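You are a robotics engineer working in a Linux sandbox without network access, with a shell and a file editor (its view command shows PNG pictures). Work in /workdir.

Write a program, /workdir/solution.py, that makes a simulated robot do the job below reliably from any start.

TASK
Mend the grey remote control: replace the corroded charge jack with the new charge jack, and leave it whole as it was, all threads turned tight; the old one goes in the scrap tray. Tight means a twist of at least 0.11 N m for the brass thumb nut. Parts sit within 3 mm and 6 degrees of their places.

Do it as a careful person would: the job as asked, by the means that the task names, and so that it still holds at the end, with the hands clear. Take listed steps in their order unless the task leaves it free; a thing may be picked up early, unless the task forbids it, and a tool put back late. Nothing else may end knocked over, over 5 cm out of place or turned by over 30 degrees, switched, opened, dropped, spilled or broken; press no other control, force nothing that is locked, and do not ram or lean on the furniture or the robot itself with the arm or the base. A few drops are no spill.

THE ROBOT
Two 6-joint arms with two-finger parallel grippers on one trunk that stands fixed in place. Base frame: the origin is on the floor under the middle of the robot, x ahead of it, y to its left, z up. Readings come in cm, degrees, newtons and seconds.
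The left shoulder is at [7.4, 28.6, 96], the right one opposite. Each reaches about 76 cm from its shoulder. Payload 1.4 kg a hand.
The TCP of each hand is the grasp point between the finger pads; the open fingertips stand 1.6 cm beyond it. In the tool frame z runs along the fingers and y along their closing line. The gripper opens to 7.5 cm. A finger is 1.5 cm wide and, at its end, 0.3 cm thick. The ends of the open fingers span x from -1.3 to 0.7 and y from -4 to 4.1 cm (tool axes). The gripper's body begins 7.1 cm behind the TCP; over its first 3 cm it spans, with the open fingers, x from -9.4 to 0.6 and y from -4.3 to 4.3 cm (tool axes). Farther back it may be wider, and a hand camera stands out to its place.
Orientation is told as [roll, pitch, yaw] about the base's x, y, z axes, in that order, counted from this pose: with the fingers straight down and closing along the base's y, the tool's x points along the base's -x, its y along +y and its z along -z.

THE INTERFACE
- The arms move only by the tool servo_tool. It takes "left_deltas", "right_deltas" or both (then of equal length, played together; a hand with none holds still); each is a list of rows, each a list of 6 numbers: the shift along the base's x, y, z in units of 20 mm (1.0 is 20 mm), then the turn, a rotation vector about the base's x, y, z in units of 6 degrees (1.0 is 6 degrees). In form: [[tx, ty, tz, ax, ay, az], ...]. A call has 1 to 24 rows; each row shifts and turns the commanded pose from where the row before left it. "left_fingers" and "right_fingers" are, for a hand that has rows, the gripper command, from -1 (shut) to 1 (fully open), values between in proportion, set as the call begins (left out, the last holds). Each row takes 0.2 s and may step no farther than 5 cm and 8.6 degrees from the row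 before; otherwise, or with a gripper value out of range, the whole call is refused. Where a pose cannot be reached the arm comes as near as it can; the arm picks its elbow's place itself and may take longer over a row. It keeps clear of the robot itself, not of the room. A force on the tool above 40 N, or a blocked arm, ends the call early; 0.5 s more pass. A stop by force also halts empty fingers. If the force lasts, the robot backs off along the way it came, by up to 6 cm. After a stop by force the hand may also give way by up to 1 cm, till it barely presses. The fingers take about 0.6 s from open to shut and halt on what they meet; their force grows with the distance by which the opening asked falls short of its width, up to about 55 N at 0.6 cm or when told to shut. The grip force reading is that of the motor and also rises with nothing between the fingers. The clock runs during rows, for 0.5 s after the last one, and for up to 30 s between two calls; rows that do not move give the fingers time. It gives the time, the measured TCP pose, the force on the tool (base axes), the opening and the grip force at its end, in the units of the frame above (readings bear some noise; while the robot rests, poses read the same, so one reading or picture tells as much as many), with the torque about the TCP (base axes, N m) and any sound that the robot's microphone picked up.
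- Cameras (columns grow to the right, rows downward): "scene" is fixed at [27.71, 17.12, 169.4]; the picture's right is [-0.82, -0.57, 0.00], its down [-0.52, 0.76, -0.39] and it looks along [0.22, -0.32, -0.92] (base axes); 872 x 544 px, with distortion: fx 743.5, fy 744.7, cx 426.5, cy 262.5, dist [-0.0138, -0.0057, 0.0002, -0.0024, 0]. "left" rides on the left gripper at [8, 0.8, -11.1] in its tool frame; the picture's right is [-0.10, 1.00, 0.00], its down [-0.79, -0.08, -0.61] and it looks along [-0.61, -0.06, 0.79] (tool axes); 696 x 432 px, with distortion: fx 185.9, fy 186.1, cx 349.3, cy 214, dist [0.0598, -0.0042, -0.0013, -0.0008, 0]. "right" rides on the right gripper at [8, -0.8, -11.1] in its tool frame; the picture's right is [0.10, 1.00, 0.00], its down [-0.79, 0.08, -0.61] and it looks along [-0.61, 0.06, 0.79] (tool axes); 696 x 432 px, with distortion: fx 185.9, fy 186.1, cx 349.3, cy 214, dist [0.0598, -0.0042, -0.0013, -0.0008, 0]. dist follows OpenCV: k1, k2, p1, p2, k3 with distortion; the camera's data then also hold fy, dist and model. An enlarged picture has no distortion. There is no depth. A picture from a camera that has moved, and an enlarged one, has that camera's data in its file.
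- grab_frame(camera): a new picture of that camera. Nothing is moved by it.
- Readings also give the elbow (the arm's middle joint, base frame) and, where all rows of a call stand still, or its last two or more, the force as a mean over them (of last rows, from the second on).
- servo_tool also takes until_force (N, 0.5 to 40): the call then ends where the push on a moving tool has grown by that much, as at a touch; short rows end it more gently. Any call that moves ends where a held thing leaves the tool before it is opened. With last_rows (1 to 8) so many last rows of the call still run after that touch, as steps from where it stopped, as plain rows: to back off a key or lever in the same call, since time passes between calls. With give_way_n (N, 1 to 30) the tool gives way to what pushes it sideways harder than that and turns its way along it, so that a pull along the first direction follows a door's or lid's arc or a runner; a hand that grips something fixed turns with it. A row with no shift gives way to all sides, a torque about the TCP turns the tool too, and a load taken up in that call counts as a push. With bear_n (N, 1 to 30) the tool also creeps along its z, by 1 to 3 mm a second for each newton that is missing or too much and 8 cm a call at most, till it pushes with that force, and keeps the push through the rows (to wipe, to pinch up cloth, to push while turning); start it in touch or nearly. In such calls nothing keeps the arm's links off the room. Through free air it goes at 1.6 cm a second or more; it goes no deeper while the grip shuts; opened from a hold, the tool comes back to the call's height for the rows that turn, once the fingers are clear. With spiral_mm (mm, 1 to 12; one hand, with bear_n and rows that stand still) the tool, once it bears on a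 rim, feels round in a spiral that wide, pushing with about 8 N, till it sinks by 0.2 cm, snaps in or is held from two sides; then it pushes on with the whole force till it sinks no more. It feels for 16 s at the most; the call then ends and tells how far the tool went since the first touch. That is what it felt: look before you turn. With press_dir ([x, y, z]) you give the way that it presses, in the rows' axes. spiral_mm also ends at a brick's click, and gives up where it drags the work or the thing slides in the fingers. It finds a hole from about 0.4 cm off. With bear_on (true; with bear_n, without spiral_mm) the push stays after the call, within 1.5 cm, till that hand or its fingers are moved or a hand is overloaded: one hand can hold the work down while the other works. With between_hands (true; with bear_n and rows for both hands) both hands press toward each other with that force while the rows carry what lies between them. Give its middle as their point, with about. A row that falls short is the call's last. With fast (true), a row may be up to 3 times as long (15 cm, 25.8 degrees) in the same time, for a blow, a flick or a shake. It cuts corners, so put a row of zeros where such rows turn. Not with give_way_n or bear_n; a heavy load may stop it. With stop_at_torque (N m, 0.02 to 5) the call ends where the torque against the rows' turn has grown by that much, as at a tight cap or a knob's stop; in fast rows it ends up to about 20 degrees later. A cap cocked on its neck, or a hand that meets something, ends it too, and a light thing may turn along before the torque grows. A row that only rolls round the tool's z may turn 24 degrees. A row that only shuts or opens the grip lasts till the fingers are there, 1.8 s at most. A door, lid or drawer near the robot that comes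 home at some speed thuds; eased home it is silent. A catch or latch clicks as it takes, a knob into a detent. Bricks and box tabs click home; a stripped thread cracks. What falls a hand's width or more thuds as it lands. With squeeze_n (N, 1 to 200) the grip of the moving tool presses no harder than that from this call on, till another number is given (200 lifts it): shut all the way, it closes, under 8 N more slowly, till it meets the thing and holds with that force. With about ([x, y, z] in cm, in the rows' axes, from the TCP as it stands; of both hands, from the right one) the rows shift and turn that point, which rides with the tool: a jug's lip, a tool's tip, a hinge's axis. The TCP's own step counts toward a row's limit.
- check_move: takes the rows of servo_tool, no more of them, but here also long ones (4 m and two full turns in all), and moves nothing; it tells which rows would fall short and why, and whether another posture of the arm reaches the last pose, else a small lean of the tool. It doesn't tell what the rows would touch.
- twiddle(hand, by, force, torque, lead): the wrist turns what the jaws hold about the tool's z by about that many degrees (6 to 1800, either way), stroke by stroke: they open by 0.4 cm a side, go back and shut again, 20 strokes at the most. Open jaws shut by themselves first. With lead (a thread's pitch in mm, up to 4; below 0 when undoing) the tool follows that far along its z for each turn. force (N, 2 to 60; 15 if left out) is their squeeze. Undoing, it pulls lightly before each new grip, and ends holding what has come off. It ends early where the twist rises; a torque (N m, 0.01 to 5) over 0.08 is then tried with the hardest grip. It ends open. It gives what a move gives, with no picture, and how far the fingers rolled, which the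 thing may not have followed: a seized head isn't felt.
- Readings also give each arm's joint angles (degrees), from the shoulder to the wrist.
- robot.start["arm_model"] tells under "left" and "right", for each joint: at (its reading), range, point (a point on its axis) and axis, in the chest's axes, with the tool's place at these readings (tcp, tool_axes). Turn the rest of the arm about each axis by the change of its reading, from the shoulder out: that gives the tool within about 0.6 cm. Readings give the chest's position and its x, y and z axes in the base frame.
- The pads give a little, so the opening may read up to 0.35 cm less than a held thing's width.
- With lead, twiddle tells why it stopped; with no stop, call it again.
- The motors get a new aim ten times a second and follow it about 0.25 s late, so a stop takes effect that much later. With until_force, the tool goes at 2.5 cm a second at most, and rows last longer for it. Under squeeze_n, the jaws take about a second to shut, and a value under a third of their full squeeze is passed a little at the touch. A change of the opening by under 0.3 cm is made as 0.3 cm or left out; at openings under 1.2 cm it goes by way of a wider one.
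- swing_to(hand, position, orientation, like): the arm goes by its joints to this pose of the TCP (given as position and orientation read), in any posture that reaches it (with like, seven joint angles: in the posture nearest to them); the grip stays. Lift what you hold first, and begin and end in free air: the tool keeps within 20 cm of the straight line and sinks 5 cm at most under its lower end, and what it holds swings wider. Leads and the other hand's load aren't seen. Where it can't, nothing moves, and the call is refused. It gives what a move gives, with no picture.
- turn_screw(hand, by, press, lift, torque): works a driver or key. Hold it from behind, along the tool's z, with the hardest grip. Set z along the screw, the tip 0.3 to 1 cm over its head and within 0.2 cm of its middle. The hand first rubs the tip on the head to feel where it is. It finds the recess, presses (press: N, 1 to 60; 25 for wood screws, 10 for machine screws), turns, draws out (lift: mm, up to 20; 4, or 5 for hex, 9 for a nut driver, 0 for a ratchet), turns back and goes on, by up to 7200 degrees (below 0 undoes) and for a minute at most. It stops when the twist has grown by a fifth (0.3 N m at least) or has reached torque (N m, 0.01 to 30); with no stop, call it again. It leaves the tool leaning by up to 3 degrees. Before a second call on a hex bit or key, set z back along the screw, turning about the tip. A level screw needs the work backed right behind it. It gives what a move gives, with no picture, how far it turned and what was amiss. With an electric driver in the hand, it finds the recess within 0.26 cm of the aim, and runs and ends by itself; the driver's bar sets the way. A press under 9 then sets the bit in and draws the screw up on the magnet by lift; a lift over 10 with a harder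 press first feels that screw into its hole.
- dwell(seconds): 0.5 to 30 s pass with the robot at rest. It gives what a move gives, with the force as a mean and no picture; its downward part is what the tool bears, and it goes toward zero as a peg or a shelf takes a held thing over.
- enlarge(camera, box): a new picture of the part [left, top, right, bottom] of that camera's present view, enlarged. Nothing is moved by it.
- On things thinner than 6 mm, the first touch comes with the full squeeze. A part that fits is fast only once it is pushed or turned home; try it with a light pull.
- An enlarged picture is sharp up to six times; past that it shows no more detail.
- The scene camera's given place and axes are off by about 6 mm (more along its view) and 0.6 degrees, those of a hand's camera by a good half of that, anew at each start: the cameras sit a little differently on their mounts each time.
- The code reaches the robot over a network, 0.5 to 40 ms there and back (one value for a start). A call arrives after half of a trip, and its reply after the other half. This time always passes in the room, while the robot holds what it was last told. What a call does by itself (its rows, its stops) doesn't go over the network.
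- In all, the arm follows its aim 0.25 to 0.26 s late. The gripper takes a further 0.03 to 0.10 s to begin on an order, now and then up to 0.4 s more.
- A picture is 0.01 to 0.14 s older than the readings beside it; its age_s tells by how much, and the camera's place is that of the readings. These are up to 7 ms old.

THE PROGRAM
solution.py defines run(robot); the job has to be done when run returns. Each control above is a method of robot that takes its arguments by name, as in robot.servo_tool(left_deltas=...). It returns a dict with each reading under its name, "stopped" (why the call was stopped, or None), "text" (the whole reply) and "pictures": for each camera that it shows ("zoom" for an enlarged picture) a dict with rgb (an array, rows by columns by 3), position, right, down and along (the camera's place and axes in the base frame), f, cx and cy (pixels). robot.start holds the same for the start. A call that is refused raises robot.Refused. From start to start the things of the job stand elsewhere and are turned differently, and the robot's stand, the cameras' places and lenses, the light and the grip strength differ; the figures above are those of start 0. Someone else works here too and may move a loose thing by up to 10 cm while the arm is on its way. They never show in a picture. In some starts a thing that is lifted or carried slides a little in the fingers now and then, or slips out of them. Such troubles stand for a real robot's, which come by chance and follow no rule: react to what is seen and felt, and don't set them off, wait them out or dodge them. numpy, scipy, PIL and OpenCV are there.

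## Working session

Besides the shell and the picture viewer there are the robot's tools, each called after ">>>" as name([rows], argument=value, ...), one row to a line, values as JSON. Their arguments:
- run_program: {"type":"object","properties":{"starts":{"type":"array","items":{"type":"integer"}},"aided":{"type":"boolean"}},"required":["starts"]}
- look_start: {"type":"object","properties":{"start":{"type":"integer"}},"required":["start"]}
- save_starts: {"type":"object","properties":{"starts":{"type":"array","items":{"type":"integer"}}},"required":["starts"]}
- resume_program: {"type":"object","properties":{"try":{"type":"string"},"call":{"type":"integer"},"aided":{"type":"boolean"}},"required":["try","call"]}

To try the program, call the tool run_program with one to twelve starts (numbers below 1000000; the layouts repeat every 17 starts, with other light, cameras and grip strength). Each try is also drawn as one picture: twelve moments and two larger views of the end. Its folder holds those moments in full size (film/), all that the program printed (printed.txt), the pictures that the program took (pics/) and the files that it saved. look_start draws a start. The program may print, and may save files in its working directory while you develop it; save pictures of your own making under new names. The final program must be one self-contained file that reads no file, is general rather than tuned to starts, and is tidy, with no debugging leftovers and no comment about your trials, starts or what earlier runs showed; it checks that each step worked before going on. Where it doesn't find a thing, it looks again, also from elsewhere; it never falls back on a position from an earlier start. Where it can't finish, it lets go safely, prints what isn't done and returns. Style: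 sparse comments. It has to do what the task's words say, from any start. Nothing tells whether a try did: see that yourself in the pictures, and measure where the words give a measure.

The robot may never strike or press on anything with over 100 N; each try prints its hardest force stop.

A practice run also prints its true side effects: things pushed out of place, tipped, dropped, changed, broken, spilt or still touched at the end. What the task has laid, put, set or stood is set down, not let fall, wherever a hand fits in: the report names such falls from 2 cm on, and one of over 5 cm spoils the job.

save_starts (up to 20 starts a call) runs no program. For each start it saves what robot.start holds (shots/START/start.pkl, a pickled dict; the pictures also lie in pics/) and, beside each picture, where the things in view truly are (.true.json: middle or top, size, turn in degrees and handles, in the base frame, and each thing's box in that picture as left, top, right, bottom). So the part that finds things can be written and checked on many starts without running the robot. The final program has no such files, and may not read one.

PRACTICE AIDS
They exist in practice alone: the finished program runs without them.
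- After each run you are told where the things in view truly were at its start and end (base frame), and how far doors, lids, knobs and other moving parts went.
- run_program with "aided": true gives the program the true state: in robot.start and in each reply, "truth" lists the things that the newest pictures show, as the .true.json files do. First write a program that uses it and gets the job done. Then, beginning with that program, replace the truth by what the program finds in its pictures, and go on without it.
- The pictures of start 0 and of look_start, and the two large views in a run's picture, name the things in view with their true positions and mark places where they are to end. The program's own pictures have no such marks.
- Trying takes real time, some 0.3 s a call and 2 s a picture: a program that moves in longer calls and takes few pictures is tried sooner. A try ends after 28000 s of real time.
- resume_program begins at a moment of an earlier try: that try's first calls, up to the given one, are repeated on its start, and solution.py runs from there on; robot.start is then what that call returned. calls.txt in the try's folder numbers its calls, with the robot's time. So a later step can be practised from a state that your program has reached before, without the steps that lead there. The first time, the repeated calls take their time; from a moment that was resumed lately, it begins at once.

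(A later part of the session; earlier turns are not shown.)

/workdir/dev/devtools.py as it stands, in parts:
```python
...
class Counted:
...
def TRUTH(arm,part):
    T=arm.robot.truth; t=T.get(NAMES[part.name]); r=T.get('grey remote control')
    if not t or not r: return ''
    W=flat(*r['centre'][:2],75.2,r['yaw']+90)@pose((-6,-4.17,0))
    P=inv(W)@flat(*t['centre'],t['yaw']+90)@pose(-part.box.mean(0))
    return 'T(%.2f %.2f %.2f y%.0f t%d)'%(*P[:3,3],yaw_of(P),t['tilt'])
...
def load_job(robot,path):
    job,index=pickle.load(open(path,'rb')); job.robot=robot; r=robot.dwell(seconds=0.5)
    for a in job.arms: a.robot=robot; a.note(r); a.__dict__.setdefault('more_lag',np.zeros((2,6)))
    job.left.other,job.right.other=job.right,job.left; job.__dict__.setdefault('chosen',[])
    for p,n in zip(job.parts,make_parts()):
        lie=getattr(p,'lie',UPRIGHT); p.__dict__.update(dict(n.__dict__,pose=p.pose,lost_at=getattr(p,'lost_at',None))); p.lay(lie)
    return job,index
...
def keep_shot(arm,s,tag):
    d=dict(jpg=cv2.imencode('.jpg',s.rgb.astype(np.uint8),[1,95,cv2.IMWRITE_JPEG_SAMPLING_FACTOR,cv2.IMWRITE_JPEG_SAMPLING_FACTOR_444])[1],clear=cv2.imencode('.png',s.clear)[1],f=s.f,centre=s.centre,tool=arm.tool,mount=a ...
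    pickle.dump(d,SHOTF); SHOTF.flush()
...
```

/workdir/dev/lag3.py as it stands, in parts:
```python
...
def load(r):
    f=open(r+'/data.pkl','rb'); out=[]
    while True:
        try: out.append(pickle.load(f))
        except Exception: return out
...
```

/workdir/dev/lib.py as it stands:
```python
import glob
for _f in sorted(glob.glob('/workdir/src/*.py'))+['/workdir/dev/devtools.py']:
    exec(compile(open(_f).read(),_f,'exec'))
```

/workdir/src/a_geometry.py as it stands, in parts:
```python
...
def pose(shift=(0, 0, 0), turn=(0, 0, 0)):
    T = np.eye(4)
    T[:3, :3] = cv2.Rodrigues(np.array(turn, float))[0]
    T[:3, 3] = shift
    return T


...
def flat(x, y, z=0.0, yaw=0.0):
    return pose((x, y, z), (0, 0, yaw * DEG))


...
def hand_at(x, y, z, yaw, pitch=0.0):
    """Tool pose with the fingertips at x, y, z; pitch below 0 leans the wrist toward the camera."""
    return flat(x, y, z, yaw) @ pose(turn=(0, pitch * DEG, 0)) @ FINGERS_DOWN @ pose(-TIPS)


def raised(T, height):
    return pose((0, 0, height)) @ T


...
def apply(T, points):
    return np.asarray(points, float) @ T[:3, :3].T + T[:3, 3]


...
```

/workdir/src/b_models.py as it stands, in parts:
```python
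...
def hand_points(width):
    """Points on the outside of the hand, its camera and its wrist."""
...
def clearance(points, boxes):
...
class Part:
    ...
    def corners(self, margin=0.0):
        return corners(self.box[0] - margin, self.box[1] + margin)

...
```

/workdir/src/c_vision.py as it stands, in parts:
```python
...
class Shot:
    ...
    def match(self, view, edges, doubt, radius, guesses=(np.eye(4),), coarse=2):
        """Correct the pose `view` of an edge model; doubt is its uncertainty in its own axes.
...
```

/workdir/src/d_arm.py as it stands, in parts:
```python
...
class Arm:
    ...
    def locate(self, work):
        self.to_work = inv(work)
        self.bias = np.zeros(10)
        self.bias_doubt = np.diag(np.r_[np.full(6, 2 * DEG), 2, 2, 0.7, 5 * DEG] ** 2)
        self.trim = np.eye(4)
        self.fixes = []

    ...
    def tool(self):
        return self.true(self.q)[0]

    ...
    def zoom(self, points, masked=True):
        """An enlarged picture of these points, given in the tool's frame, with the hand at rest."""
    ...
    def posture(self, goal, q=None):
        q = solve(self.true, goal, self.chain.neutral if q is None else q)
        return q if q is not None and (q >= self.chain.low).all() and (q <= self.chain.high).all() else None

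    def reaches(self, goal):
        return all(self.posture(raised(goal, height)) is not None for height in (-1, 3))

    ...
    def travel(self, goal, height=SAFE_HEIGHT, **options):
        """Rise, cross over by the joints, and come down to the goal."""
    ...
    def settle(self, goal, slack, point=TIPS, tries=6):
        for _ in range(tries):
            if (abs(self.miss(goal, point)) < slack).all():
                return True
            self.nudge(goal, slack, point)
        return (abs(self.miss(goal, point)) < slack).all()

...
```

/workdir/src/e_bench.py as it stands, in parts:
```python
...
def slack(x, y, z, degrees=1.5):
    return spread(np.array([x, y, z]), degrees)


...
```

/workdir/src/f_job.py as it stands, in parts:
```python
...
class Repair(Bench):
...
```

View /tmp/k.png

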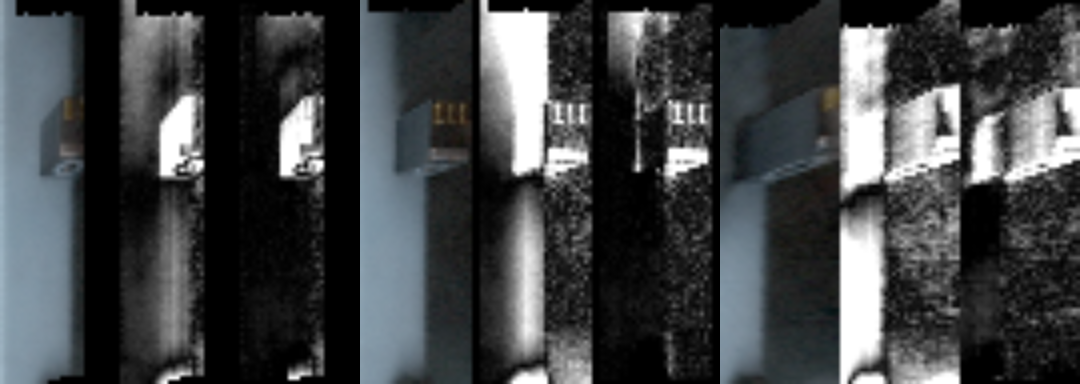

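```bash
cd /workdir && python - <<'EOF'
import re,glob,numpy as np
for f in sorted(glob.glob('runs/04[789]*/log.txt')):
    best={}
    for l in open(f):
        m=re.match(r'(\d+) (\w) sight (\w+ \w+) \[(.*?)\] (\S+) (\S+) +T\((\S+) (\S+) (\S+) y(\S+) t(\d+)\) (\(.*\)) (\S+)',l)
        if m:
            k=(int(m[1]),m[3]); best.setdefault(k,[]).append(m)
    for k,ms in best.items():
        m=max(ms,key=lambda m:float(m[13]))
        if len(ms)>1 and float(m[5])>0.55 and float(m[6])>0.5:
            p=np.array(m[4].split(),float); e=np.hypot(p[0]-float(m[7]),p[1]-float(m[8]))
            print(f[5:-8],*k,m[2],'(%.1f %.1f %.1f y%.0f)'%(*p[:3],p[5]),m[5],m[6],m[12],m[13][:-3],'t'+m[11],'FALSE' if e>3 else '', 'next',sorted(float(x[13]) for x in ms)[-2])
EOF
```

```text
048_start21 370 battery pack l (-3.8 26.8 0.5 y-16) 0.82 0.79 (0, 90) 36 t90  next 36.0
048_start21 405 battery pack l (-6.5 23.4 -0.1 y20) 0.80 1.00 (0, 0) 78 t0  next 24.0
049_start15 271 new jack r (-6.0 2.7 0.0 y-92) 0.76 1.00 (0, 0) 40 t0  next 8.0
049_start15 318 new jack l (1.8 16.9 -0.1 y-147) 0.79 1.00 (0, -90) 12 t180  next 10.0
049_start15 341 new jack l (1.9 17.0 -0.2 y33) 0.75 1.00 (0, 90) 10 t180  next 10.0
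049_start15 353 new jack l (1.9 17.0 -0.2 y-147) 0.79 1.00 (0, -90) 12 t180  next 10.0
049_start15 404 new jack l (0.9 21.9 -0.2 y-1) 0.82 1.00 (0, 90) 14 t180  next 14.0
049_start15 463 new jack l (1.2 23.2 -0.2 y-100) 0.58 1.00 (0, 90) 8 t90  next 2.0
049_start15 469 new jack l (1.3 23.3 -0.3 y80) 0.75 1.00 (0, 90) 10 t90  next 10.0
049_start15 495 new jack l (0.5 24.2 -0.2 y179) 0.71 1.00 (0, -90) 8 t180  next 6.0
049_start15 520 battery pack l (-1.6 20.9 -0.1 y9) 0.87 1.00 (0, 0) 96 t0  next 72.0
049_start15 588 pack clamp r (0.5 -17.1 -0.3 y4) 1.00 1.00 (0, 90) 123 t90  next -9.0
049_start15 614 pack clamp r (10.1 -22.4 -0.4 y4) 0.78 1.00 (0, 0) 85 t0  next 29.0
049_start15 663 thumb nut r (3.1 -15.2 -0.0 y0) 0.66 1.00 (0, 0) 28 t0  next -42.0
049_start18 308 new jack l (2.3 16.1 -0.2 y-127) 0.93 1.00 (0, -90) 20 t90  next 16.0
049_start18 335 new jack l (0.6 23.3 0.1 y101) 0.78 1.00 (0, 0) 42 t0  next -2.0
049_start18 397 battery pack l (0.6 21.4 -0.1 y2) 0.90 1.00 (0, 90) 58 t90  next 58.0
049_start18 423 battery pack l (14.1 24.0 -0.3 y-0) 0.97 0.79 (0, 0) 97 t0  next 58.0
049_start18 481 pack clamp r (3.3 40.5 0.4 y0) 0.59 0.75 (0, -90) 16 t171 FALSE next -33.0
049_start18 528 pack clamp l (2.0 -17.8 -0.5 y-14) 0.97 0.61 (8, 180) 70 t171  next 40.0
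049_start18 588 pack clamp r (-3.7 -18.1 -0.1 y-30) 0.57 1.00 (0, 90) 13 t90 FALSE next 1.0
049_start18 595 pack clamp r (-0.8 -14.9 -0.2 y149) 0.98 1.00 (0, 90) 141 t90  next 1.0
049_start18 652 pack clamp r (8.1 -21.7 -0.3 y-19) 0.98 1.00 (0, 0) 145 t0  next 1.0
049_start18 705 thumb nut r (4.8 -15.8 -0.1 y134) 0.83 1.00 (0, 90) 54 t90  next -54.0
049_start18 753 thumb nut r (0.1 -24.1 -0.0 y-105) 0.78 1.00 (0, 90) 46 t90  next -40.0
049_start18 780 thumb nut r (4.2 -14.6 -0.1 y-0) 0.76 1.00 (0, 0) 46 t180  next -40.0
049_start2 288 new jack l (1.6 25.2 -0.2 y-30) 0.71 1.00 (0, 90) 8 t90  next 8.0
049_start2 340 new jack l (1.4 22.9 0.1 y81) 0.76 1.00 (0, 0) 40 t0  next 0.0
049_start2 404 battery pack l (-2.2 20.9 -0.1 y3) 0.88 1.00 (0, 0) 98 t0  next 74.0
049_start2 464 pack clamp r (-2.2 -12.2 -0.4 y-178) 0.93 1.00 (8, 180) 105 t0 FALSE next 101.0
049_start2 519 pack clamp r (10.7 -13.3 -0.3 y-179) 0.96 1.00 (0, 90) 135 t90  next 33.0
049_start2 557 pack clamp r (-3.2 -20.9 -0.5 y40) 0.74 0.89 (0, 0) 65 t0  next 65.0
049_start2 592 pack clamp r (-5.7 -14.8 -0.4 y-140) 0.71 1.00 (0, 90) 49 t90  next 47.0
049_start2 622 pack clamp r (-0.9 -23.3 -0.4 y62) 0.97 1.00 (0, 0) 143 t0  next 49.0
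049_start2 706 thumb nut r (8.0 -14.3 -0.1 y0) 0.82 1.00 (0, 0) 56 t180  next -32.0
049_start2 727 thumb nut r (1.9 -12.1 -0.1 y-174) 0.80 1.00 (0, 90) 48 t90  next -30.0
049_start2 743 thumb nut r (7.2 -11.4 -0.2 y-170) 0.83 1.00 (0, 90) 54 t90  next -30.0
049_start2 772 thumb nut r (2.6 -16.7 0.1 y-0) 0.60 1.00 (0, 0) 18 t180  next -50.0
049_start2 779 thumb nut r (2.6 -16.7 -0.0 y0) 0.78 1.00 (0, 0) 50 t180  next -36.0
049_start20 263 new jack l (-2.5 21.7 0.0 y-108) 0.79 1.00 (0, 0) 44 t0  next 0.0
049_start20 351 battery pack l (-5.1 21.5 0.5 y-11) 0.91 0.85 (0, 90) 50 t90  next 50.0
049_start20 379 battery pack l (-6.4 23.6 -0.1 y18) 0.98 0.54 (0, 90) 36 t180  next 36.0
049_start20 386 battery pack l (-6.3 23.6 -0.2 y18) 0.60 1.00 (0, 90) 12 t180  next 4.0
049_start20 392 battery pack l (-6.2 23.6 -0.6 y18) 1.00 0.69 (0, 90) 50 t180  next 50.0
049_start20 420 battery pack l (-6.4 23.8 -0.3 y178) 1.00 0.53 (0, 90) 37 t90  next 37.0
049_start20 427 battery pack l (-6.5 23.7 0.1 y-2) 0.83 1.00 (0, -90) 82 t90  next 52.0
049_start20 456 battery pack l (-4.1 23.8 -0.3 y-177) 0.94 1.00 (0, -90) 64 t180  next 58.0
049_start20 490 battery pack l (-6.4 23.4 -0.1 y17) 0.67 1.00 (0, 90) 22 t90  next 18.0
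049_start20 520 battery pack l (-6.4 23.2 0.0 y-161) 0.88 0.68 (0, 0) 66 t0  next 29.0
049_start20 608 pack clamp r (1.6 -16.7 -0.4 y-19) 0.89 1.00 (8, 180) 95 t171  next 11.0
049_start20 879 thumb nut r (-0.1 24.3 -0.1 y-177) 0.59 0.64 (0, 90) 6 t0 FALSE next -12.0
049_start20 958 thumb nut r (-0.1 24.6 -0.1 y-177) 0.63 0.61 (0, 90) 10 t0 FALSE next -17.0
049_start20 1022 thumb nut r (-0.1 24.4 -0.2 y-176) 0.61 0.64 (0, 90) 8 t0 FALSE next -16.0
049_start27 299 new jack l (3.2 16.0 -0.1 y-110) 0.89 1.00 (0, 0) 60 t0  next 18.0
049_start27 402 battery pack l (-1.3 20.0 -0.2 y11) 0.86 0.96 (0, 0) 89 t0  next 45.0
049_start27 468 pack clamp r (0.2 -17.0 -0.3 y-9) 1.00 1.00 (0, 90) 123 t90  next 9.0
049_start27 494 pack clamp r (-5.3 -15.4 -0.3 y-36) 0.80 1.00 (0, 0) 91 t0  next 91.0
049_start27 547 thumb nut r (6.1 -17.6 -0.1 y105) 0.91 1.00 (0, 90) 68 t90  next -46.0
049_start27 604 thumb nut r (2.4 -16.3 0.0 y-0) 0.62 1.00 (0, 0) 22 t0  next -48.0
049_start28 289 new jack l (0.8 19.2 -0.1 y100) 0.86 1.00 (90, 0) 16 t90  next 16.0
049_start28 335 new jack l (1.0 23.5 -0.1 y0) 0.87 1.00 (0, 0) 56 t0  next 4.0
049_start28 398 battery pack l (-1.4 21.8 -0.2 y-8) 0.92 1.00 (0, 0) 110 t0  next 64.0
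049_start28 463 pack clamp r (-1.8 -17.4 -0.1 y-3) 0.89 1.00 (0, -90) 113 t90  next 1.0
049_start28 493 pack clamp r (-5.7 -21.9 -0.4 y-115) 0.95 0.93 (0, 0) 126 t0  next 21.0
049_start28 567 thumb nut r (7.6 -14.7 -0.1 y-0) 0.76 1.00 (0, 0) 46 t180  next -40.0
049_start5 422 new jack r (-4.7 31.3 -1.4 y1) 0.64 1.00 (0, -90) 18 t0 FALSE next -4.0
049_start5 464 battery pack l (-4.4 21.1 -0.1 y-4) 0.92 1.00 (0, -90) 104 t90  next 60.0
049_start5 500 battery pack l (-3.7 25.1 -0.1 y139) 0.94 1.00 (0, 0) 114 t0  next 52.0
049_start5 521 battery pack l (-3.0 25.1 0.1 y141) 0.86 0.62 (0, 0) 58 t0  next 44.0
049_start5 587 pack clamp r (0.5 -17.2 -0.3 y-2) 0.98 1.00 (0, 90) 119 t90  next -1.0
049_start9 335 new jack r (-5.1 31.8 -1.3 y1) 0.64 1.00 (0, -90) 18 t0 FALSE next -4.0
049_start9 413 new jack r (-5.0 29.9 -1.6 y1) 0.64 1.00 (0, -90) 18 t0 FALSE next -4.0
049_start9 783 pack clamp r (0.5 -16.4 -0.2 y-4) 1.00 1.00 (0, 90) 123 t90  next -3.0
049_start9 813 pack clamp r (-3.0 -20.7 -0.3 y25) 1.00 1.00 (0, 0) 151 t0  next 99.0
049_start9 870 thumb nut r (7.2 -13.9 -0.2 y0) 0.84 1.00 (0, 0) 60 t180  next -44.0
```

```bash
cd /workdir && for s in 2 5 18; do echo == $s; grep -B7 -A3 "STOP right hand out" runs/049_start$s/log.txt | cut -c1-250 | grep -v anchor | head -9; done; python - <<'EOF'
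import sys; sys.path.insert(0,'/workdir/dev')
from lib import *
import __main__,pickle,glob,lib
for f in ('049_start5/job611','049_start5/job614'):
    job,_=pickle.load(open(f'runs/{f}.pkl','rb')); a=job.right
    print(a.q/DEG,a.chain.low/DEG,a.chain.high/DEG,apply(a.tool,TIPS),a.tool[:3,2],a.tool[:3,0],inv(a.to_work)[:3,3])
EOF
```

```text
== 2
472 r sight pack clamp [-2.20 -11.88 0.31 -2.83 0.65 -177.32] 0.87 1.00 T(-2.09 -16.36 0.01 y3 t0) (8, 180) 89.00
473 r nudge [-0.01 -0.01 -0.03 -0.09 -0.36 0.02] [0.00 0.00 0.00 0.00 -0.51 0.26] [0.01 -0.02 0.04 -0.04 -0.53 0.09]
474 r grip 1.70 33.50 
475 r go [0.05 0.01 0.18 0.10 -0.19 0.05] 
476 r load [0.01 0.01 0.00 0.02 0.04 0.18] 0.87 69 [-2.25 -11.90 1.62 -2.70 0.08 -177.47] T(-2.19 -16.46 1.31 y3 t0)
476 r choose 1.18 4.75 [-5.20 -22.51 1.93 60.49 -5.70 -59.60]
479 r STOP right hand out of reach, approached as far as the arm can [-0.10 -0.40 4.00] 1.70 
TROUBLE the right arm stopped: right hand out of reach, approached as far as the arm can
--
== 5
600 r choose 1.01 7.62 [-5.54 -20.21 1.87 -60.01 -1.54 112.41]
603 r travel [-0.17 0.14 0.09 0.13 0.09 -0.04] 
604 r load [0.04 -0.02 -0.10 0.21 -6.07 0.24] 1.00 48 [-2.87 -20.06 2.88 6.22 -60.23 19.79] T(-3.99 -20.80 3.30 y24 t30)
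605 r go [-0.51 0.21 -0.28 0.24 1.34 0.18] 
606 r go [-0.48 0.16 -0.75 1.01 2.10 -0.20] 
608 r grip 1.64 0.20 
609 r STOP right hand out of reach, approached as far as the arm can [1.20 1.20 -3.50] 1.64 
TROUBLE the right arm stopped: right hand out of reach, approached as far as the arm can
== 18
539 r nudge [0.09 -0.02 -0.02 -0.03 0.06 -0.06] [0.00 0.00 0.00 -0.52 0.28 0.00] [-0.02 0.03 -0.05 -0.26 0.11 0.08]
540 r sight pack clamp [1.56 -17.16 -0.22 -0.67 0.09 -13.96] 1.00 1.00 T(1.78 -17.20 -0.09 y-14 t171) (8, 180) 123.00
541 r grip 1.71 31.70 
542 r go [-0.18 -0.04 -0.07 -0.07 0.12 0.00] 
543 r load [0.00 -0.01 0.00 -0.00 0.18 -0.26] 1.00 80 [1.63 -17.08 1.35 -0.40 0.06 -13.56] T(1.88 -17.10 1.51 y-14 t171)
543 r choose 1.18 2.20 [-5.06 -22.70 1.96 60.00 0.26 -50.06]
546 r STOP right hand out of reach, approached as far as the arm can [0.50 -0.20 1.80] 1.71 
TROUBLE the right arm stopped: right hand out of reach, approached as far as the arm can
--
[ -23.27   47.79  161.61  -80.54   50.59 -116.97] [-144.  -84.   30.  -84.    6. -114.] [169. 114. 171.  84. 174. 114.] [ -5.93 -20.87   1.21] [ 0.82  0.33 -0.47] [ 0.38 -0.93  0.01] [ 45.71 -15.1   75.2 ]
[ -23.22   47.79  161.58  -80.54   50.63 -116.93] [-144.  -84.   30.  -84.    6. -114.] [169. 114. 171.  84. 174. 114.] [ -5.91 -20.86   1.22] [ 0.82  0.33 -0.47] [ 0.38 -0.93  0.01] [ 45.71 -15.1   75.2 ]
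```

```bash
cd /workdir && cat runs/049_start15/printed.txt | cut -c1-700; awk '$1>=318 && $1<=505 || /TROUBLE/' runs/049_start15/log.txt | grep -E "TROUBLE|sight|choose|grip|load" | awk '{ if ($3=="sight") {c[$1]++; if (c[$1]>1) next}; print}' | sed 's/sight new jack/s/' | cut -c1-125 | head -70
```

```text
0@0 1@22 2@127 3@152 4@194 drop@243 [263 the right arm stopped: stopped in row 6 (right hand): the held thing l] 5@312 [331 the fingers missed the new jack] [346 the new jack has moved] [396 the new jack has moved] [499 the new jack has moved] GAVE UP T(-4.00 28.57 -0.05 y-167 t180) drop@499 6@514 T(0.00 8.37 4.90 y-0 t0) drop@557 7@575 T(0.00 -0.13 6.33 y-0 t0) drop@642 8@657 T(0.00 -0.03 7.30 y55 t0)
TROUBLE the right arm stopped: stopped in row 6 (right hand): the held thing left the tool; the commanded pose is now the mea
318 l s [1.91 16.95 -0.37 0.45 0.16 -147.54] 0.41 1.00  T(1.70 16.97 0.00 y-147 t180) (0, 0) -14.00
318 r choose 3.27 0.89 [1.81 16.94 2.02 -0.37 -0.03 122.72]
324 r s [2.07 16.95 0.59 -0.05 0.49 -147.61] 0.57 1.00 T(1.70 16.97 -0.05 y-147 t180) (0, -90) 0.00
326 r s [2.15 16.77 0.89 -0.07 0.65 -147.51] 0.82 1.00 T(1.70 16.97 -0.05 y-147 t180) (0, -90) 14.00
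328 r s [2.13 16.81 0.77 -0.07 0.88 -147.89] 0.84 0.89 T(1.70 16.97 -0.05 y-147 t180) (0, -90) 13.00
330 r grip 0.04 0.00 
331 r grip 2.63 0.00 
TROUBLE the fingers missed the new jack
341 l s [1.95 16.96 -0.46 0.42 0.07 -147.85] 0.37 1.00  T(1.70 17.07 0.00 y-147 t180) (0, 0) -20.00
341 l choose 4.03 1.30 [1.60 17.36 2.06 -15.12 -0.24 32.75]
346 l s [1.79 17.00 -0.07 -0.10 -0.26 32.74] 0.54 1.00 T(1.70 17.07 -0.05 y-147 t180) (0, 90) -2.00
TROUBLE the new jack has moved
353 l s [1.90 16.98 -0.49 0.33 0.03 -148.05] 0.37 1.00  T(1.60 17.07 0.00 y-147 t180) (0, 0) -20.00
353 l choose 4.10 1.72 [2.11 17.68 1.92 16.49 -23.75 -153.86]
357 l s [1.76 17.01 -0.26 0.05 0.33 -146.86] 1.00 1.00 T(1.60 17.07 -0.05 y-147 t180) (0, -90) 24.00
359 l s [1.71 16.92 -0.31 0.15 0.31 -146.69] 1.00 1.00 T(1.60 17.07 -0.05 y-147 t180) (0, -90) 24.00
367 l s [1.56 16.79 -0.34 0.05 0.26 -147.06] 0.96 1.00 T(1.60 17.07 -0.05 y-147 t180) (0, -90) 22.00
374 l grip 2.25 32.50 
376 l load [0.29 -0.03 -0.19 0.03 -5.38 -0.05] 0.32 7 [1.89 16.88 1.31 14.16 -4.85 -148.90] T(1.60 17.07 1.35 y-149 t172)
376 l choose 1.07 3.87 [0.32 22.00 2.25 0.00 -23.64 0.00]
380 l load [0.12 -0.01 0.15 0.03 0.35 -0.05] 0.42 8 [0.97 22.02 1.88 0.57 0.25 0.19] T(0.80 21.97 2.05 y-1 t174)
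384 l grip 3.26 0.00 
386 l s [0.72 21.74 -0.19 -0.04 -0.00 -0.76] 1.00 1.00 T(0.70 21.87 -0.05 y-1 t180) (0, -90) 24.00
386 l choose 0.30 3.39 [-0.14 21.76 1.66 -0.05 -38.00 -0.73]
390 l s [0.73 21.69 -0.18 0.24 0.10 2.07] 0.93 1.00 T(0.70 21.87 -0.05 y-1 t180) (0, -90) 20.00
393 l s [0.58 21.77 -0.11 0.15 0.07 0.20] 0.86 1.00 T(0.70 21.87 -0.05 y-1 t180) (0, -90) 16.00
396 l s [0.42 21.74 -0.13 0.15 0.08 0.51] 0.54 1.00 T(0.70 21.87 -0.05 y-1 t180) (0, -90) -2.00
TROUBLE the new jack has moved
404 l s [0.89 21.87 -0.37 0.07 -0.34 -1.42] 0.41 1.00  T(0.70 21.87 0.00 y-1 t180) (0, 0) -14.00
404 r choose 3.00 1.96 [0.87 21.58 1.95 -0.42 -11.15 88.70]
410 r s [0.98 21.63 0.90 0.17 -0.86 -1.27] 0.82 1.00 T(0.70 21.87 -0.05 y-1 t180) (0, 90) 14.00
412 r s [0.96 21.47 1.13 0.19 -0.53 -1.32] 0.82 1.00 T(0.70 21.87 -0.05 y-1 t180) (0, 90) 14.00
418 r s [0.92 21.44 0.74 0.17 -0.68 -1.19] 0.82 1.00 T(0.70 21.87 -0.05 y-1 t180) (0, 90) 14.00
423 r grip 1.39 29.50 
425 r load [-0.23 -0.04 0.26 0.04 12.72 -0.06] 0.71 12 [0.91 21.61 2.37 -12.55 -0.50 -1.20] T(0.70 21.87 1.75 y-1 t180)
425 r choose 1.22 3.61 [0.60 22.56 1.96 0.06 -23.69 -50.07]
429 r load [-0.11 0.00 0.18 0.03 1.72 -0.05] 0.80 12 [1.11 21.88 2.22 -1.81 -0.38 -139.70] T(1.50 21.47 1.55 y-139 t167)
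432 r grip 2.48 0.10 
434 r s [0.57 21.88 1.03 -0.04 0.03 -139.06] 0.82 1.00 T(1.40 20.97 -0.05 y-139 t180) (0, 90) 14.00
434 l choose 0.44 1.77 [-0.08 21.31 2.88 0.05 -38.03 40.91]
441 l s [1.20 20.66 0.01 0.13 0.06 -139.87] 0.96 1.00 T(1.40 20.97 -0.05 y-139 t180) (0, 90) 22.00
443 l s [1.32 20.64 -0.09 0.18 0.05 -139.58] 0.79 1.00 T(1.40 20.97 -0.05 y-139 t180) (0, 90) 12.00
445 l s [1.17 20.56 -0.17 0.28 0.11 -140.12] 0.86 1.00 T(1.40 20.97 -0.05 y-139 t180) (0, 90) 16.00
447 l grip 2.11 30.10 
449 l load [0.05 0.00 -0.33 0.02 6.34 -0.01] 0.93 13 [0.88 20.39 1.41 0.17 -6.26 -139.32] T(1.40 21.07 1.25 y-139 t180)
449 l choose 1.20 2.85 [1.20 23.16 1.94 0.01 26.07 79.98]
453 l load [-0.13 0.00 0.22 -0.03 -1.29 0.06] 1.00 14 [0.92 22.05 2.87 -0.55 -68.82 -99.50] T(1.00 22.87 2.45 y-100 t116)
456 l grip 3.49 0.00 
463 l s [1.10 23.12 0.16 -0.08 0.05 82.90] 0.38 1.00  T(1.10 23.27 0.00 y-100 t90) (0, 0) -18.00
469 l s [1.13 23.17 0.07 -0.03 0.00 -98.36] 0.42 1.00  T(1.10 23.27 0.00 y-100 t90) (0, 0) -12.00
469 l choose 0.57 0.92 [1.42 24.09 1.59 -0.08 32.97 80.07]
473 l s [1.02 23.26 0.29 -0.07 -0.02 80.44] 0.85 1.00 T(1.10 23.27 -0.05 y-100 t90) (0, 90) 10.00
475 l s [0.93 23.24 0.39 -0.06 -0.03 80.22] 0.95 1.00 T(1.10 23.27 -0.05 y-100 t90) (0, 90) 14.00
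477 l s [0.74 23.24 0.23 -0.06 -0.04 80.28] 0.80 1.00 T(1.10 23.27 -0.05 y-100 t90) (0, 90) 8.00
479 l grip 2.09 29.70 
481 l load [-0.09 -0.01 0.34 0.03 5.19 -0.02] 0.91 20 [0.84 23.04 1.38 0.08 5.15 80.09] T(0.90 23.27 1.45 y-100 t90)
481 l choose 1.15 2.78 [-0.87 24.00 2.11 0.04 -42.62 -0.03]
485 l load [-0.00 0.01 0.01 -0.01 -0.92 0.03] 1.00 23 [1.00 24.19 3.14 1.57 -70.63 -1.37] T(0.60 24.17 2.65 y180 t165)
488 l grip 3.49 0.10 
495 l s [0.49 24.25 -0.33 -0.00 -0.37 -0.57] 0.50 1.00  T(0.30 24.17 0.00 y180 t180) (0, 0) 0.00
495 l choose 3.00 4.03 [0.50 24.47 1.93 0.28 -10.97 -90.59]
499 l s [1.03 24.20 0.40 -0.03 0.27 -179.21] 0.11 1.00 T(-4.00 28.57 -0.05 y-167 t180) (0, -90) -26.00
TROUBLE the new jack has moved
499 l choose 0.00 5.78 [-7.15 24.37 2.50 0.09 -10.30 -89.88]
503 l sight battery pack [-7.01 24.05 -0.07 0.60 -0.05 0.30] 0.90 1.00 T(-7.00 23.97 -0.00 y-0 t0) (0, 0) 104.00
505 l sight battery pack [-6.97 24.04 -0.05 0.36 0.01 0.38] 0.90 1.00 T(-7.00 23.97 -0.00 y-0 t0) (0, 0) 104.00
```

```bash
cd /workdir && cat > dev/under.py <<'EOF'
import sys; sys.path.insert(0,'/workdir/dev')
from lib import *
import pickle
class R: start=pickle.load(open('/workdir/shots/100/start.pkl','rb'))
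job=Repair(R())
B=list(REMOTE_BOXES); B[0]=(np.eye(4),(-2.65,-5.3,2.75),(12.8,13.65,6.1))
H=hand_points(4.2)
for sx,sy in ((31.9,-5.4),(31.9,-10.4),(36.9,-15.4),(41.9,-0.4),(41.9,-20.4),(46.9,-5.4),(46.9,-15.4)):
    for a in job.arms: a.locate(flat(sx,sy,75.2))
    boxes=B+KEEP_OUT+[(job.left.to_work,*TRUNK)]
    for name,side,ys in (('front',flat(-2.65,4.2,0,0),(-4,-2,2,4)),('+y',flat(5.1,13.65,0,-90),(0,)),('-y',flat(5.1,-5.3,0,90),(0,))):
      out=[]
      for y in ys:
        opts=[]
        for yaw,pitch,roll in itertools.product(range(-50,51,10),(25,32,38,43),(-20,-10,0,10,20)):
            T=flat(0,y,0,yaw)@pose(turn=(roll*DEG,0,0))@hand_at(0,0,0,0,pitch); T=raised(T,0.15-apply(T,H)[:,2].min())
            if apply(T,TIPS)[2]>1.1: continue
            for d in np.arange(2,-1,-0.25):
                if clearance(apply(side@pose((d,0,0))@T,H),boxes)>0.1: opts.append((d,yaw,pitch,roll,side@pose((d,0,0))@T)); break
        for d,yaw,pitch,roll,T in sorted(opts,key=lambda o:-o[0]):
            ok=[a for a in job.arms if a.reaches(T)]
            if ok: out.append('%s d%.2f y%d p%d r%d'%(ok[0].name[0],d,yaw,pitch,roll)); q=ok[0].posture(T); break
        else: out.append('none')
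      print(sx,sy,name,out,(q/DEG).round())
EOF
python dev/under.py
```

```text
Traceback (most recent call last):
  File "/workdir/dev/under.py", line 24, in <module>
    print(sx,sy,name,out,(q/DEG).round())
                          ^
NameError: name 'q' is not defined
```

```bash
cd /workdir && sed -i 's/^      out=\[\]/      out=[]; q=np.zeros(6)/' dev/under.py && python dev/under.py
```

```text
31.9 -5.4 front ['none', 'none', 'none', 'none'] [0. 0. 0. 0. 0. 0.]
31.9 -5.4 +y ['none'] [0. 0. 0. 0. 0. 0.]
31.9 -5.4 -y ['none'] [0. 0. 0. 0. 0. 0.]
31.9 -10.4 front ['none', 'none', 'none', 'none'] [0. 0. 0. 0. 0. 0.]
31.9 -10.4 +y ['none'] [0. 0. 0. 0. 0. 0.]
31.9 -10.4 -y ['none'] [0. 0. 0. 0. 0. 0.]
36.9 -15.4 front ['none', 'none', 'none', 'none'] [0. 0. 0. 0. 0. 0.]
36.9 -15.4 +y ['none'] [0. 0. 0. 0. 0. 0.]
36.9 -15.4 -y ['none'] [0. 0. 0. 0. 0. 0.]
41.9 -0.4 front ['none', 'none', 'none', 'none'] [0. 0. 0. 0. 0. 0.]
41.9 -0.4 +y ['none'] [0. 0. 0. 0. 0. 0.]
41.9 -0.4 -y ['none'] [0. 0. 0. 0. 0. 0.]
41.9 -20.4 front ['none', 'none', 'none', 'none'] [0. 0. 0. 0. 0. 0.]
41.9 -20.4 +y ['none'] [0. 0. 0. 0. 0. 0.]
41.9 -20.4 -y ['none'] [0. 0. 0. 0. 0. 0.]
46.9 -5.4 front ['none', 'none', 'none', 'none'] [0. 0. 0. 0. 0. 0.]
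46.9 -5.4 +y ['none'] [0. 0. 0. 0. 0. 0.]
46.9 -5.4 -y ['none'] [0. 0. 0. 0. 0. 0.]
46.9 -15.4 front ['none', 'none', 'none', 'none'] [0. 0. 0. 0. 0. 0.]
46.9 -15.4 +y ['none'] [0. 0. 0. 0. 0. 0.]
46.9 -15.4 -y ['none'] [0. 0. 0. 0. 0. 0.]
```

```bash
cd /workdir && sed -i 's/hand_at(0,0,0,0,pitch)/hand_at(0,0,0,180,pitch)/' dev/under.py && python dev/under.py
```

```text
31.9 -5.4 front ['none', 'none', 'none', 'none'] [0. 0. 0. 0. 0. 0.]
31.9 -5.4 +y ['l d1.25 y0 p43 r0'] [ 13.  41. 127.  -0.  48. 108.]
31.9 -5.4 -y ['r d1.25 y0 p43 r0'] [  9.  41. 127.   4.  48. 102.]
31.9 -10.4 front ['none', 'none', 'none', 'none'] [0. 0. 0. 0. 0. 0.]
31.9 -10.4 +y ['l d0.75 y-10 p43 r0'] [ 20.  46. 115.  10.  48. 103.]
31.9 -10.4 -y ['r d1.25 y0 p43 r0'] [ -0.  41. 125.  14.  47.  90.]
36.9 -15.4 front ['l d0.50 y0 p25 r0', 'l d0.50 y0 p25 r0', 'l d0.00 y10 p25 r0', 'l d0.00 y10 p25 r0'] [  67.   50.   93.   32.  114. -104.]
36.9 -15.4 +y ['l d0.75 y-10 p43 r0'] [ 24.  54.  96.  17.  49. 109.]
36.9 -15.4 -y ['r d1.25 y0 p43 r0'] [ -8.  49. 107.  31.  48.  79.]
41.9 -0.4 front ['r d0.25 y-20 p43 r0', 'r d0.50 y-10 p38 r-10', 'r d0.75 y-10 p43 r0', 'r d0.50 y-10 p38 r0'] [  64.   56.   88.   24.  126. -109.]
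41.9 -0.4 +y ['l d1.25 y0 p43 r0'] [ 3. 54. 96. 27. 47. 94.]
41.9 -0.4 -y ['r d1.25 y0 p43 r0'] [ 14.  54.  97.  17.  48. 108.]
41.9 -20.4 front ['l d0.00 y10 p38 r-10', 'l d0.00 y10 p38 r-10', 'l d0.75 y10 p43 r0', 'l d0.75 y10 p43 r0'] [  68.   65.   71.   32.  132. -107.]
41.9 -20.4 +y ['l d0.75 y-10 p43 r0'] [ 27.  65.  72.  28.  49. 112.]
41.9 -20.4 -y ['r d1.25 y0 p43 r0'] [-14.  59.  85.  48.  49.  71.]
46.9 -5.4 front ['r d0.00 y-20 p38 r-20', 'r d0.25 y-20 p43 r0', 'r d0.25 y-20 p43 r0', 'l d0.25 y20 p43 r0'] [  54.   51.  104.   11.  131. -112.]
46.9 -5.4 +y ['l d1.25 y0 p43 r0'] [  9.  62.  79.  31.  48. 102.]
46.9 -5.4 -y ['r d1.25 y0 p43 r0'] [ 6. 62. 78. 34. 47. 98.]
46.9 -15.4 front ['l d0.50 y10 p38 r0', 'l d0.75 y10 p43 r0', 'l d0.25 y20 p43 r0', 'l d0.25 y20 p43 r0'] [  61.   66.   69.   36.  132. -103.]
46.9 -15.4 +y ['l d0.75 y-10 p43 r0'] [ 19.  74.  53.  44.  48. 103.]
46.9 -15.4 -y ['r d1.25 y0 p43 r0'] [-6. 65. 72. 49. 47. 81.]
```

```bash
cd /workdir && cat > dev/under.py <<'EOF'
import sys; sys.path.insert(0,'/workdir/dev')
from lib import *
import pickle
class R: start=pickle.load(open('/workdir/shots/100/start.pkl','rb'))
job=Repair(R())
B=list(REMOTE_BOXES); B[0]=(np.eye(4),(-2.65,-5.3,2.75),(12.8,13.65,6.1))
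H=hand_points(0)
for sx,sy in ((31.9,-5.4),(31.9,-10.4),(36.9,-15.4),(36.9,-5.4),(41.9,-0.4),(41.9,-20.4),(46.9,-5.4),(46.9,-15.4)):
    for a in job.arms: a.locate(flat(sx,sy,75.2)); a.chain.high[2]=145*DEG; a.chain.low[3]=-72*DEG
    boxes=B+KEEP_OUT+[(job.left.to_work,*TRUNK)]
    for name,side,ys in (('front',flat(-2.65,4.2,0,0),(-5,-2,2,5)),('+y',flat(5.1,13.65,0,-90),(0,)),('-y',flat(5.1,-5.3,0,90),(0,))):
      out=[]; q=np.zeros(6)
      for y in ys:
        opts=[]
        for yaw,s,roll in itertools.product(range(-60,61,10),(1,-1),(45,55,60,65)):
            T=flat(0,y,1.65,yaw+90*s)@pose(turn=(-s*roll*DEG,0,0))@hand_at(0,0,0,0)
            for d in np.arange(2,-1,-0.25):
                if clearance(apply(side@pose((d,0,0))@T,H),boxes)>0.1: opts.append((d,yaw,s,roll,side@pose((d,0,0))@T)); break
        for d,yaw,pitch,roll,T in sorted(opts,key=lambda o:-o[0]):
            ok=[a for a in job.arms if a.reaches(T) and a.reaches(pose(-4*side[:3,0])@T)]
            if ok: out.append('%s d%.2f y%d s%d r%d'%(ok[0].name[0],d,yaw,pitch,roll)); q=ok[0].posture(T); break
        else: out.append('none')
      print(sx,sy,name,out,(q/DEG).round())
EOF
python dev/under.py; python - <<'EOF'
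import pickle,glob,numpy as np
for f in sorted(glob.glob('/workdir/runs/04[69]*/data.pkl')):
    F=open(f,'rb'); Q=[]
    while True:
        try: d=pickle.load(F); Q.append(np.degrees(d['q']))
        except Exception: break
    Q=np.array(Q); print(f[14:-9],Q.min(0).round(),Q.max(0).round())
EOF
```

```text
31.9 -5.4 front ['none', 'none', 'none', 'none'] [0. 0. 0. 0. 0. 0.]
31.9 -5.4 +y ['l d1.25 y-10 s1 r65'] [ 11.  53. 103.  22.  25.   3.]
31.9 -5.4 -y ['r d1.25 y10 s-1 r65'] [  8.  54. 101.  30.  25.  -6.]
31.9 -10.4 front ['none', 'none', 'none', 'none'] [0. 0. 0. 0. 0. 0.]
31.9 -10.4 +y ['l d1.25 y-10 s1 r65'] [ 18.  53. 104.   6.  26.  19.]
31.9 -10.4 -y ['r d1.25 y10 s-1 r65'] [  0.  57.  96.  48.  27. -22.]
36.9 -15.4 front ['r d-0.25 y-30 s1 r45', 'l d-0.25 y-40 s1 r65', 'l d-0.25 y-40 s1 r60', 'l d-0.25 y30 s-1 r45'] [ 68.  72.  49.  67. 134.  11.]
36.9 -15.4 +y ['l d1.25 y-10 s1 r65'] [22. 61. 85.  9. 28. 27.]
36.9 -15.4 -y ['r d1.00 y-10 s-1 r65'] [-10.  52. 104.  24.  25.  -0.]
36.9 -5.4 front ['l d-0.25 y-30 s1 r45', 'r d-0.25 y-40 s1 r65', 'r d-0.25 y-30 s1 r45', 'l d-0.25 y30 s-1 r45'] [ 62.  49.  94.  39. 135.   3.]
36.9 -5.4 +y ['l d1.25 y-10 s1 r65'] [10. 61. 85. 35. 25. -0.]
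36.9 -5.4 -y ['r d1.25 y10 s-1 r65'] [ 7. 62. 83. 43. 25. -8.]
41.9 -0.4 front ['r d1.25 y-10 s1 r65', 'r d1.25 y-10 s1 r65', 'r d1.25 y-10 s1 r65', 'l d1.25 y10 s-1 r65'] [ 56.  47. 128. -36. 146. -46.]
41.9 -0.4 +y ['l d1.25 y-10 s1 r65'] [  3.  75.  55.  65.  26. -16.]
41.9 -0.4 -y ['r d1.25 y10 s-1 r65'] [12. 71. 63. 42. 25.  4.]
41.9 -20.4 front ['l d0.50 y-40 s-1 r65', 'l d1.00 y0 s-1 r60', 'l d1.25 y10 s-1 r65', 'l d1.25 y10 s-1 r65'] [ 69.  73.  61.  23. 153. -26.]
41.9 -20.4 +y ['l d1.25 y-10 s1 r65'] [25. 74. 58. 19. 29. 32.]
41.9 -20.4 -y ['r d1.00 y-10 s-1 r65'] [-15.  64.  78.  49.  26. -13.]
46.9 -5.4 front ['l d1.25 y-10 s1 r65', 'l d1.25 y-10 s1 r65', 'l d1.25 y-10 s1 r65', 'l d1.25 y10 s-1 r65'] [ 54.  54. 110. -26. 145. -49.]
46.9 -5.4 +y ['l d1.00 y0 s1 r60'] [ 8. 70. 61. 35. 31. 15.]
46.9 -5.4 -y ['r d1.00 y-10 s-1 r65'] [ 4. 63. 83.  7. 28. 30.]
46.9 -15.4 front ['r d1.25 y-10 s1 r65', 'r d1.25 y-10 s1 r65', 'r d1.25 y-10 s1 r65', 'l d1.25 y10 s-1 r65'] [ 61.  66.  78.   1. 149. -39.]
46.9 -15.4 +y ['l d1.00 y0 s1 r60'] [19. 72. 59. 20. 35. 34.]
46.9 -15.4 -y ['r d1.00 y-10 s-1 r65'] [-8. 68. 70. 38. 25.  5.]
046_start1 [ -16.  -18.   72.   11.   65. -101.] [ 57.  32. 147.  71. 102. 113.]
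046_start13 [ -19.  -20.   37.    7.   66. -104.] [ 58.  55. 136.  80. 103. 100.]
046_start14 [ -15.  -13.   33.   22.   60. -103.] [ 45.  56. 122.  83. 100. 102.]
046_start15 [ -14.  -14.   45.   10.   66. -104.] [ 49.  51. 135.  83. 104.  94.]
046_start16 [ -19.  -15.   36.   29.   63. -102.] [ 40.  67. 121.  79. 100. 103.]
046_start2 [ -14.   -9.   78.  -14.   63. -100.] [ 53.  45. 140.  69. 100. 104.]
046_start21 [ -16.   -9.   30.   23.   64. -103.] [ 41.  68. 116.  81. 112. 108.]
046_start24 [ -18.  -15.   27.   14.   64. -105.] [ 50.  75. 119.  71. 103.  88.]
046_start25 [ -16.  -21.   30.   20.   60. -104.] [ 50.  74. 122.  80. 103.  95.]
046_start3 [ -19.   -9.   31.   29.   64. -102.] [ 41.  58. 118.  82. 101. 102.]
046_start5 [ -13.  -11.   40.   25.   63. -101.] [ 53.  67. 118.  80. 128.  93.]
046_start9 [ -14.   -9.   48.   43.   78. -100.] [ 40.  50. 116.  81. 100. 104.]
049_start15 [ -15.  -14.   43.  -80.   58. -114.] [ 67.  67. 163.  83. 130. 101.]
049_start18 [ -17.  -25.   70.  -74.   51. -110.] [ 51.  60. 164.  86. 137. 113.]
049_start2 [ -35.   -8.   34.  -76.   29. -108.] [ 62.  71. 165.  73. 124. 107.]
049_start20 [ -17.  -14.   32.  -87.   65. -101.] [ 53.  58. 170.  81. 147. 114.]
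049_start27 [ -28.  -11.   18.  -67.   50. -107.] [ 48.  72. 162.  81. 141. 113.]
049_start28 [ -46.  -15.   34.  -23.   29. -113.] [ 47.  64. 143.  81. 128. 110.]
049_start5 [ -19.  -11.   33.  -77.   54. -114.] [ 52.  68. 160.  80. 127.  93.]
049_start9 [ -15.   -8.   33.  -84.   33. -116.] [ 45.  57. 169.  84. 114. 105.]
```

```bash
cd /workdir && cat > solution.py <<'EOF'
import sys; sys.path.insert(0,'/workdir/dev')
from lib import *
def run(robot):
    robot=Counted(robot,263); job,_=load_job(robot,'/workdir/runs/049_start9/job263.pkl'); arm=job.use(job.right)
    at=lambda x,z: flat(-2.65+x,2.2,z,80)@pose(turn=(-60*DEG,0,0))@hand_at(0,0,0,0)
    def show(tag):
        robot.grab_frame(camera=arm.name); print(tag,apply(arm.tool,TIPS)+(2.65,0,0),arm.force,TRUTH(arm,job.new))
    arm.travel(at(-2.5,9),opening=0); print(arm.fix()); show('high')
    arm.go(at(-2.5,2)); arm.settle(at(-2.5,1.95),slack(.3,.3,.12,3)); show('low')
    arm.go(at(0.7,1.95),0.4); show('in')
    arm.go(at(0.9,1.5),0.3,force=(0,0,-2)); show('press')
    for x in (0,-1,-2,-3.5):
        arm.go(at(x,1.5),0.3,force=(0,0,-2)); show('drag')
    arm.go(at(-4,4)); show('up')
EOF
```

```text
(no output)
```

>>> resume_program(try="049_start9", call=263, aided=true)

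```text
start 9: the program ran to its end; ended at 488 s after 25 calls; force stops 0; side effects: none; picture: runs/056_start9/film.png
truly, at the start (base frame, cm): yellow battery pack middle [41.9, 8.0, 81.5], turned -90.0 degrees; red pack clamp middle [41.9, 1.7, 82.4], turned -90.0 degrees; new charge jack middle [36.9, 10.7, 75.9], turned -84.0 degrees; brass thumb nut middle [41.9, -0.4, 83.2], turned -90.0 degrees; scrap tray top [44.9, 26.5, 75.6], turned 45.0 degrees; grey remote control middle [47.9, 3.8, 79.4], turned -90.0 degrees; scrap tray middle [44.9, 26.5, 76.1], turned 45.0 degrees; repair board middle [47.5, 1.8, 76.2], turned -90.0 degrees
truly, at the end (base frame, cm): yellow battery pack middle [34.8, 23.7, 76.6], turned -89.0 degrees; red pack clamp middle [37.7, -17.5, 76.1], turned -90.0 degrees; new charge jack middle [39.8, 1.9, 75.9], turned -88.0 degrees; brass thumb nut middle [45.6, -15.6, 75.9], turned -67.0 degrees; corroded charge jack middle [44.6, 25.8, 76.3], turned -90.0 degrees; scrap tray top [44.9, 26.6, 75.6], turned 45.0 degrees; grey remote control middle [47.9, 3.9, 79.4], turned -90.0 degrees; repair board middle [47.5, 1.9, 76.2], turned -90.0 degrees; scrap tray middle [44.9, 26.6, 76.1], turned 45.0 degrees; brown carton right bottom flap middle [55.2, 59.5, 74.4], turned to -0.0 degrees (shut 90.0, open 0.0); repair leaflet middle [76.9, -0.5, 87.3], turned -87.0 degrees; brown carton back bottom flap middle [54.8, 62.5, 75.1], turned to 0.0 degrees (shut 90.0, open 0.0)
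truly, parts that move: brown carton right bottom flap turns from 90 (shut) to 0 (open) degrees: -0 at the start, -0 to -0 on the way, -0 at the end; brown carton back bottom flap turns from 90 (shut) to 0 (open) degrees: 0 at the start, 0 to 0 on the way, 0 at the end
True
high [-2.27  1.74  8.61] [-0.9 -0.8 -0.2] T(-2.00 2.17 0.00 y2 t0)
low [-2.36  2.28  1.96] [-0.2  0.1 -1.2] T(-2.00 2.17 0.00 y2 t0)
in [0.33 2.39 1.87] [-1.7 -0.6 -1.8] T(-2.10 2.17 0.00 y2 t0)
press [0.67 2.33 1.54] [-1.5  0.1  0.2] T(-2.10 2.17 0.00 y2 t1)
drag [-0.04  2.13  1.54] [ 0.2 -0.4  1.1] T(-2.10 2.17 0.00 y2 t1)
drag [-1.25  1.65  1.05] [-0.3 -0.9 -0.4] T(-2.10 2.17 0.00 y2 t0)
drag [-2.38  1.61  0.75] [ 1.3 -1.6 -0.8] T(-2.10 2.17 0.00 y2 t0)
drag [-3.86  1.77  0.63] [-0.2  1.4 -2.2] T(-2.10 2.17 0.00 y2 t0)
up [-4.2   1.88  3.94] [-0.7 -1.8  0.2] T(-2.10 2.17 0.00 y2 t0)
```

```bash
cd /workdir && cat > solution.py <<'EOF'
import sys; sys.path.insert(0,'/workdir/dev')
from lib import *
def run(robot):
    robot=Counted(robot,263); job,_=load_job(robot,'/workdir/runs/049_start9/job263.pkl'); arm=job.use(job.right)
    w=1.3; P=np.array([0,-w/2,1.55])
    at=lambda x,z: flat(-2.65+x,2.2,z,85)@pose(turn=(-52*DEG,0,0))@FINGERS_DOWN@pose(-P)
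    def show(tag):
        keep_shot(arm,arm.zoom(corners((-2,-3,-1),(2,3,4))),tag); print(tag,apply(arm.tool,P)+(2.65,0,0),'%.2f'%apply(arm.tool,P*(1,-1,1))[2],arm.width,TRUTH(arm,job.new))
    arm.travel(at(-2.5,9),opening=w); print(arm.fix())
    arm.go(at(-2.5,2)); arm.settle(at(-2.5,1.75),slack(.3,.3,.12,3)); show('low')
    arm.go(at(0.6,1.75),0.4); show('in')
    arm.go(at(0.7,1.4),0.3,force=(0,0,-2)); show('press')
    for x in (0.1,-.5,-1.2,-2,-3):
        arm.go(at(x,1.4),0.3,force=(0,0,-2)); show('drag')
    arm.go(at(-4,4)); show('up')
EOF
```

```text
(no output)
```

>>> resume_program(try="049_start9", call=263, aided=true)

```text
start 9: the program ran to its end; ended at 490 s after 27 calls; force stops 0; side effects: none; picture: runs/057_start9/film.png
truly, at the start (base frame, cm): yellow battery pack middle [41.9, 8.0, 81.5], turned -90.0 degrees; red pack clamp middle [41.9, 1.7, 82.4], turned -90.0 degrees; new charge jack middle [36.9, 10.7, 75.9], turned -84.0 degrees; brass thumb nut middle [41.9, -0.4, 83.2], turned -90.0 degrees; scrap tray top [44.9, 26.5, 75.6], turned 45.0 degrees; grey remote control middle [47.9, 3.8, 79.4], turned -90.0 degrees; scrap tray middle [44.9, 26.5, 76.1], turned 45.0 degrees; repair board middle [47.5, 1.8, 76.2], turned -90.0 degrees
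truly, at the end (base frame, cm): yellow battery pack middle [34.8, 23.7, 76.6], turned -89.0 degrees; red pack clamp middle [37.7, -17.5, 76.1], turned -90.0 degrees; new charge jack middle [39.8, 1.9, 75.9], turned -88.0 degrees; brass thumb nut middle [45.6, -15.6, 75.9], turned -67.0 degrees; corroded charge jack middle [44.6, 25.8, 76.3], turned -90.0 degrees; scrap tray top [44.9, 26.6, 75.6], turned 45.0 degrees; grey remote control middle [47.8, 3.9, 79.4], turned -90.0 degrees; repair board middle [47.5, 1.9, 76.2], turned -90.0 degrees; scrap tray middle [44.9, 26.6, 76.1], turned 45.0 degrees; brown carton right bottom flap middle [55.2, 59.5, 74.4], turned to -0.0 degrees (shut 90.0, open 0.0); repair leaflet middle [76.9, -0.5, 87.3], turned -87.0 degrees; brown carton back bottom flap middle [54.8, 62.5, 75.1], turned to 0.0 degrees (shut 90.0, open 0.0)
truly, parts that move: brown carton right bottom flap turns from 90 (shut) to 0 (open) degrees: -0 at the start, -0 to -0 on the way, -0 at the end; brown carton back bottom flap turns from 90 (shut) to 0 (open) degrees: 0 at the start, 0 to 0 on the way, 0 at the end
True
low [-2.5   2.37  1.81] 0.79 1.29 T(-2.00 2.17 0.00 y2 t0)
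in [0.39 2.3  1.62] 0.61 1.29 T(-2.00 2.17 0.00 y2 t0)
press [0.47 2.14 1.29] 0.27 1.32 T(-2.00 2.17 0.00 y2 t1)
drag [0.12 2.32 1.31] 0.28 1.32 T(-2.00 2.17 0.00 y2 t0)
drag [-0.75  2.2   1.22] 0.20 1.29 T(-2.50 2.17 0.20 y2 t32)
drag [-1.34  2.11  1.2 ] 0.18 1.29 T(-2.00 2.17 0.00 y2 t0)
drag [-2.16  2.01  1.18] 0.16 1.29 T(-2.00 2.17 0.00 y2 t0)
drag [-3.15  2.1   1.18] 0.17 1.29 T(-2.00 2.17 0.00 y2 t0)
up [-4.01  2.    3.9 ] 2.87 1.29 T(-2.00 2.17 0.00 y2 t0)
```

```bash
cd /workdir && python dev/show.py 057_start9 "tag!='fix'" 3 0.6
```

```text
9 [274, 276, 278, 280, 282, 284, 286, 288, 290]
```

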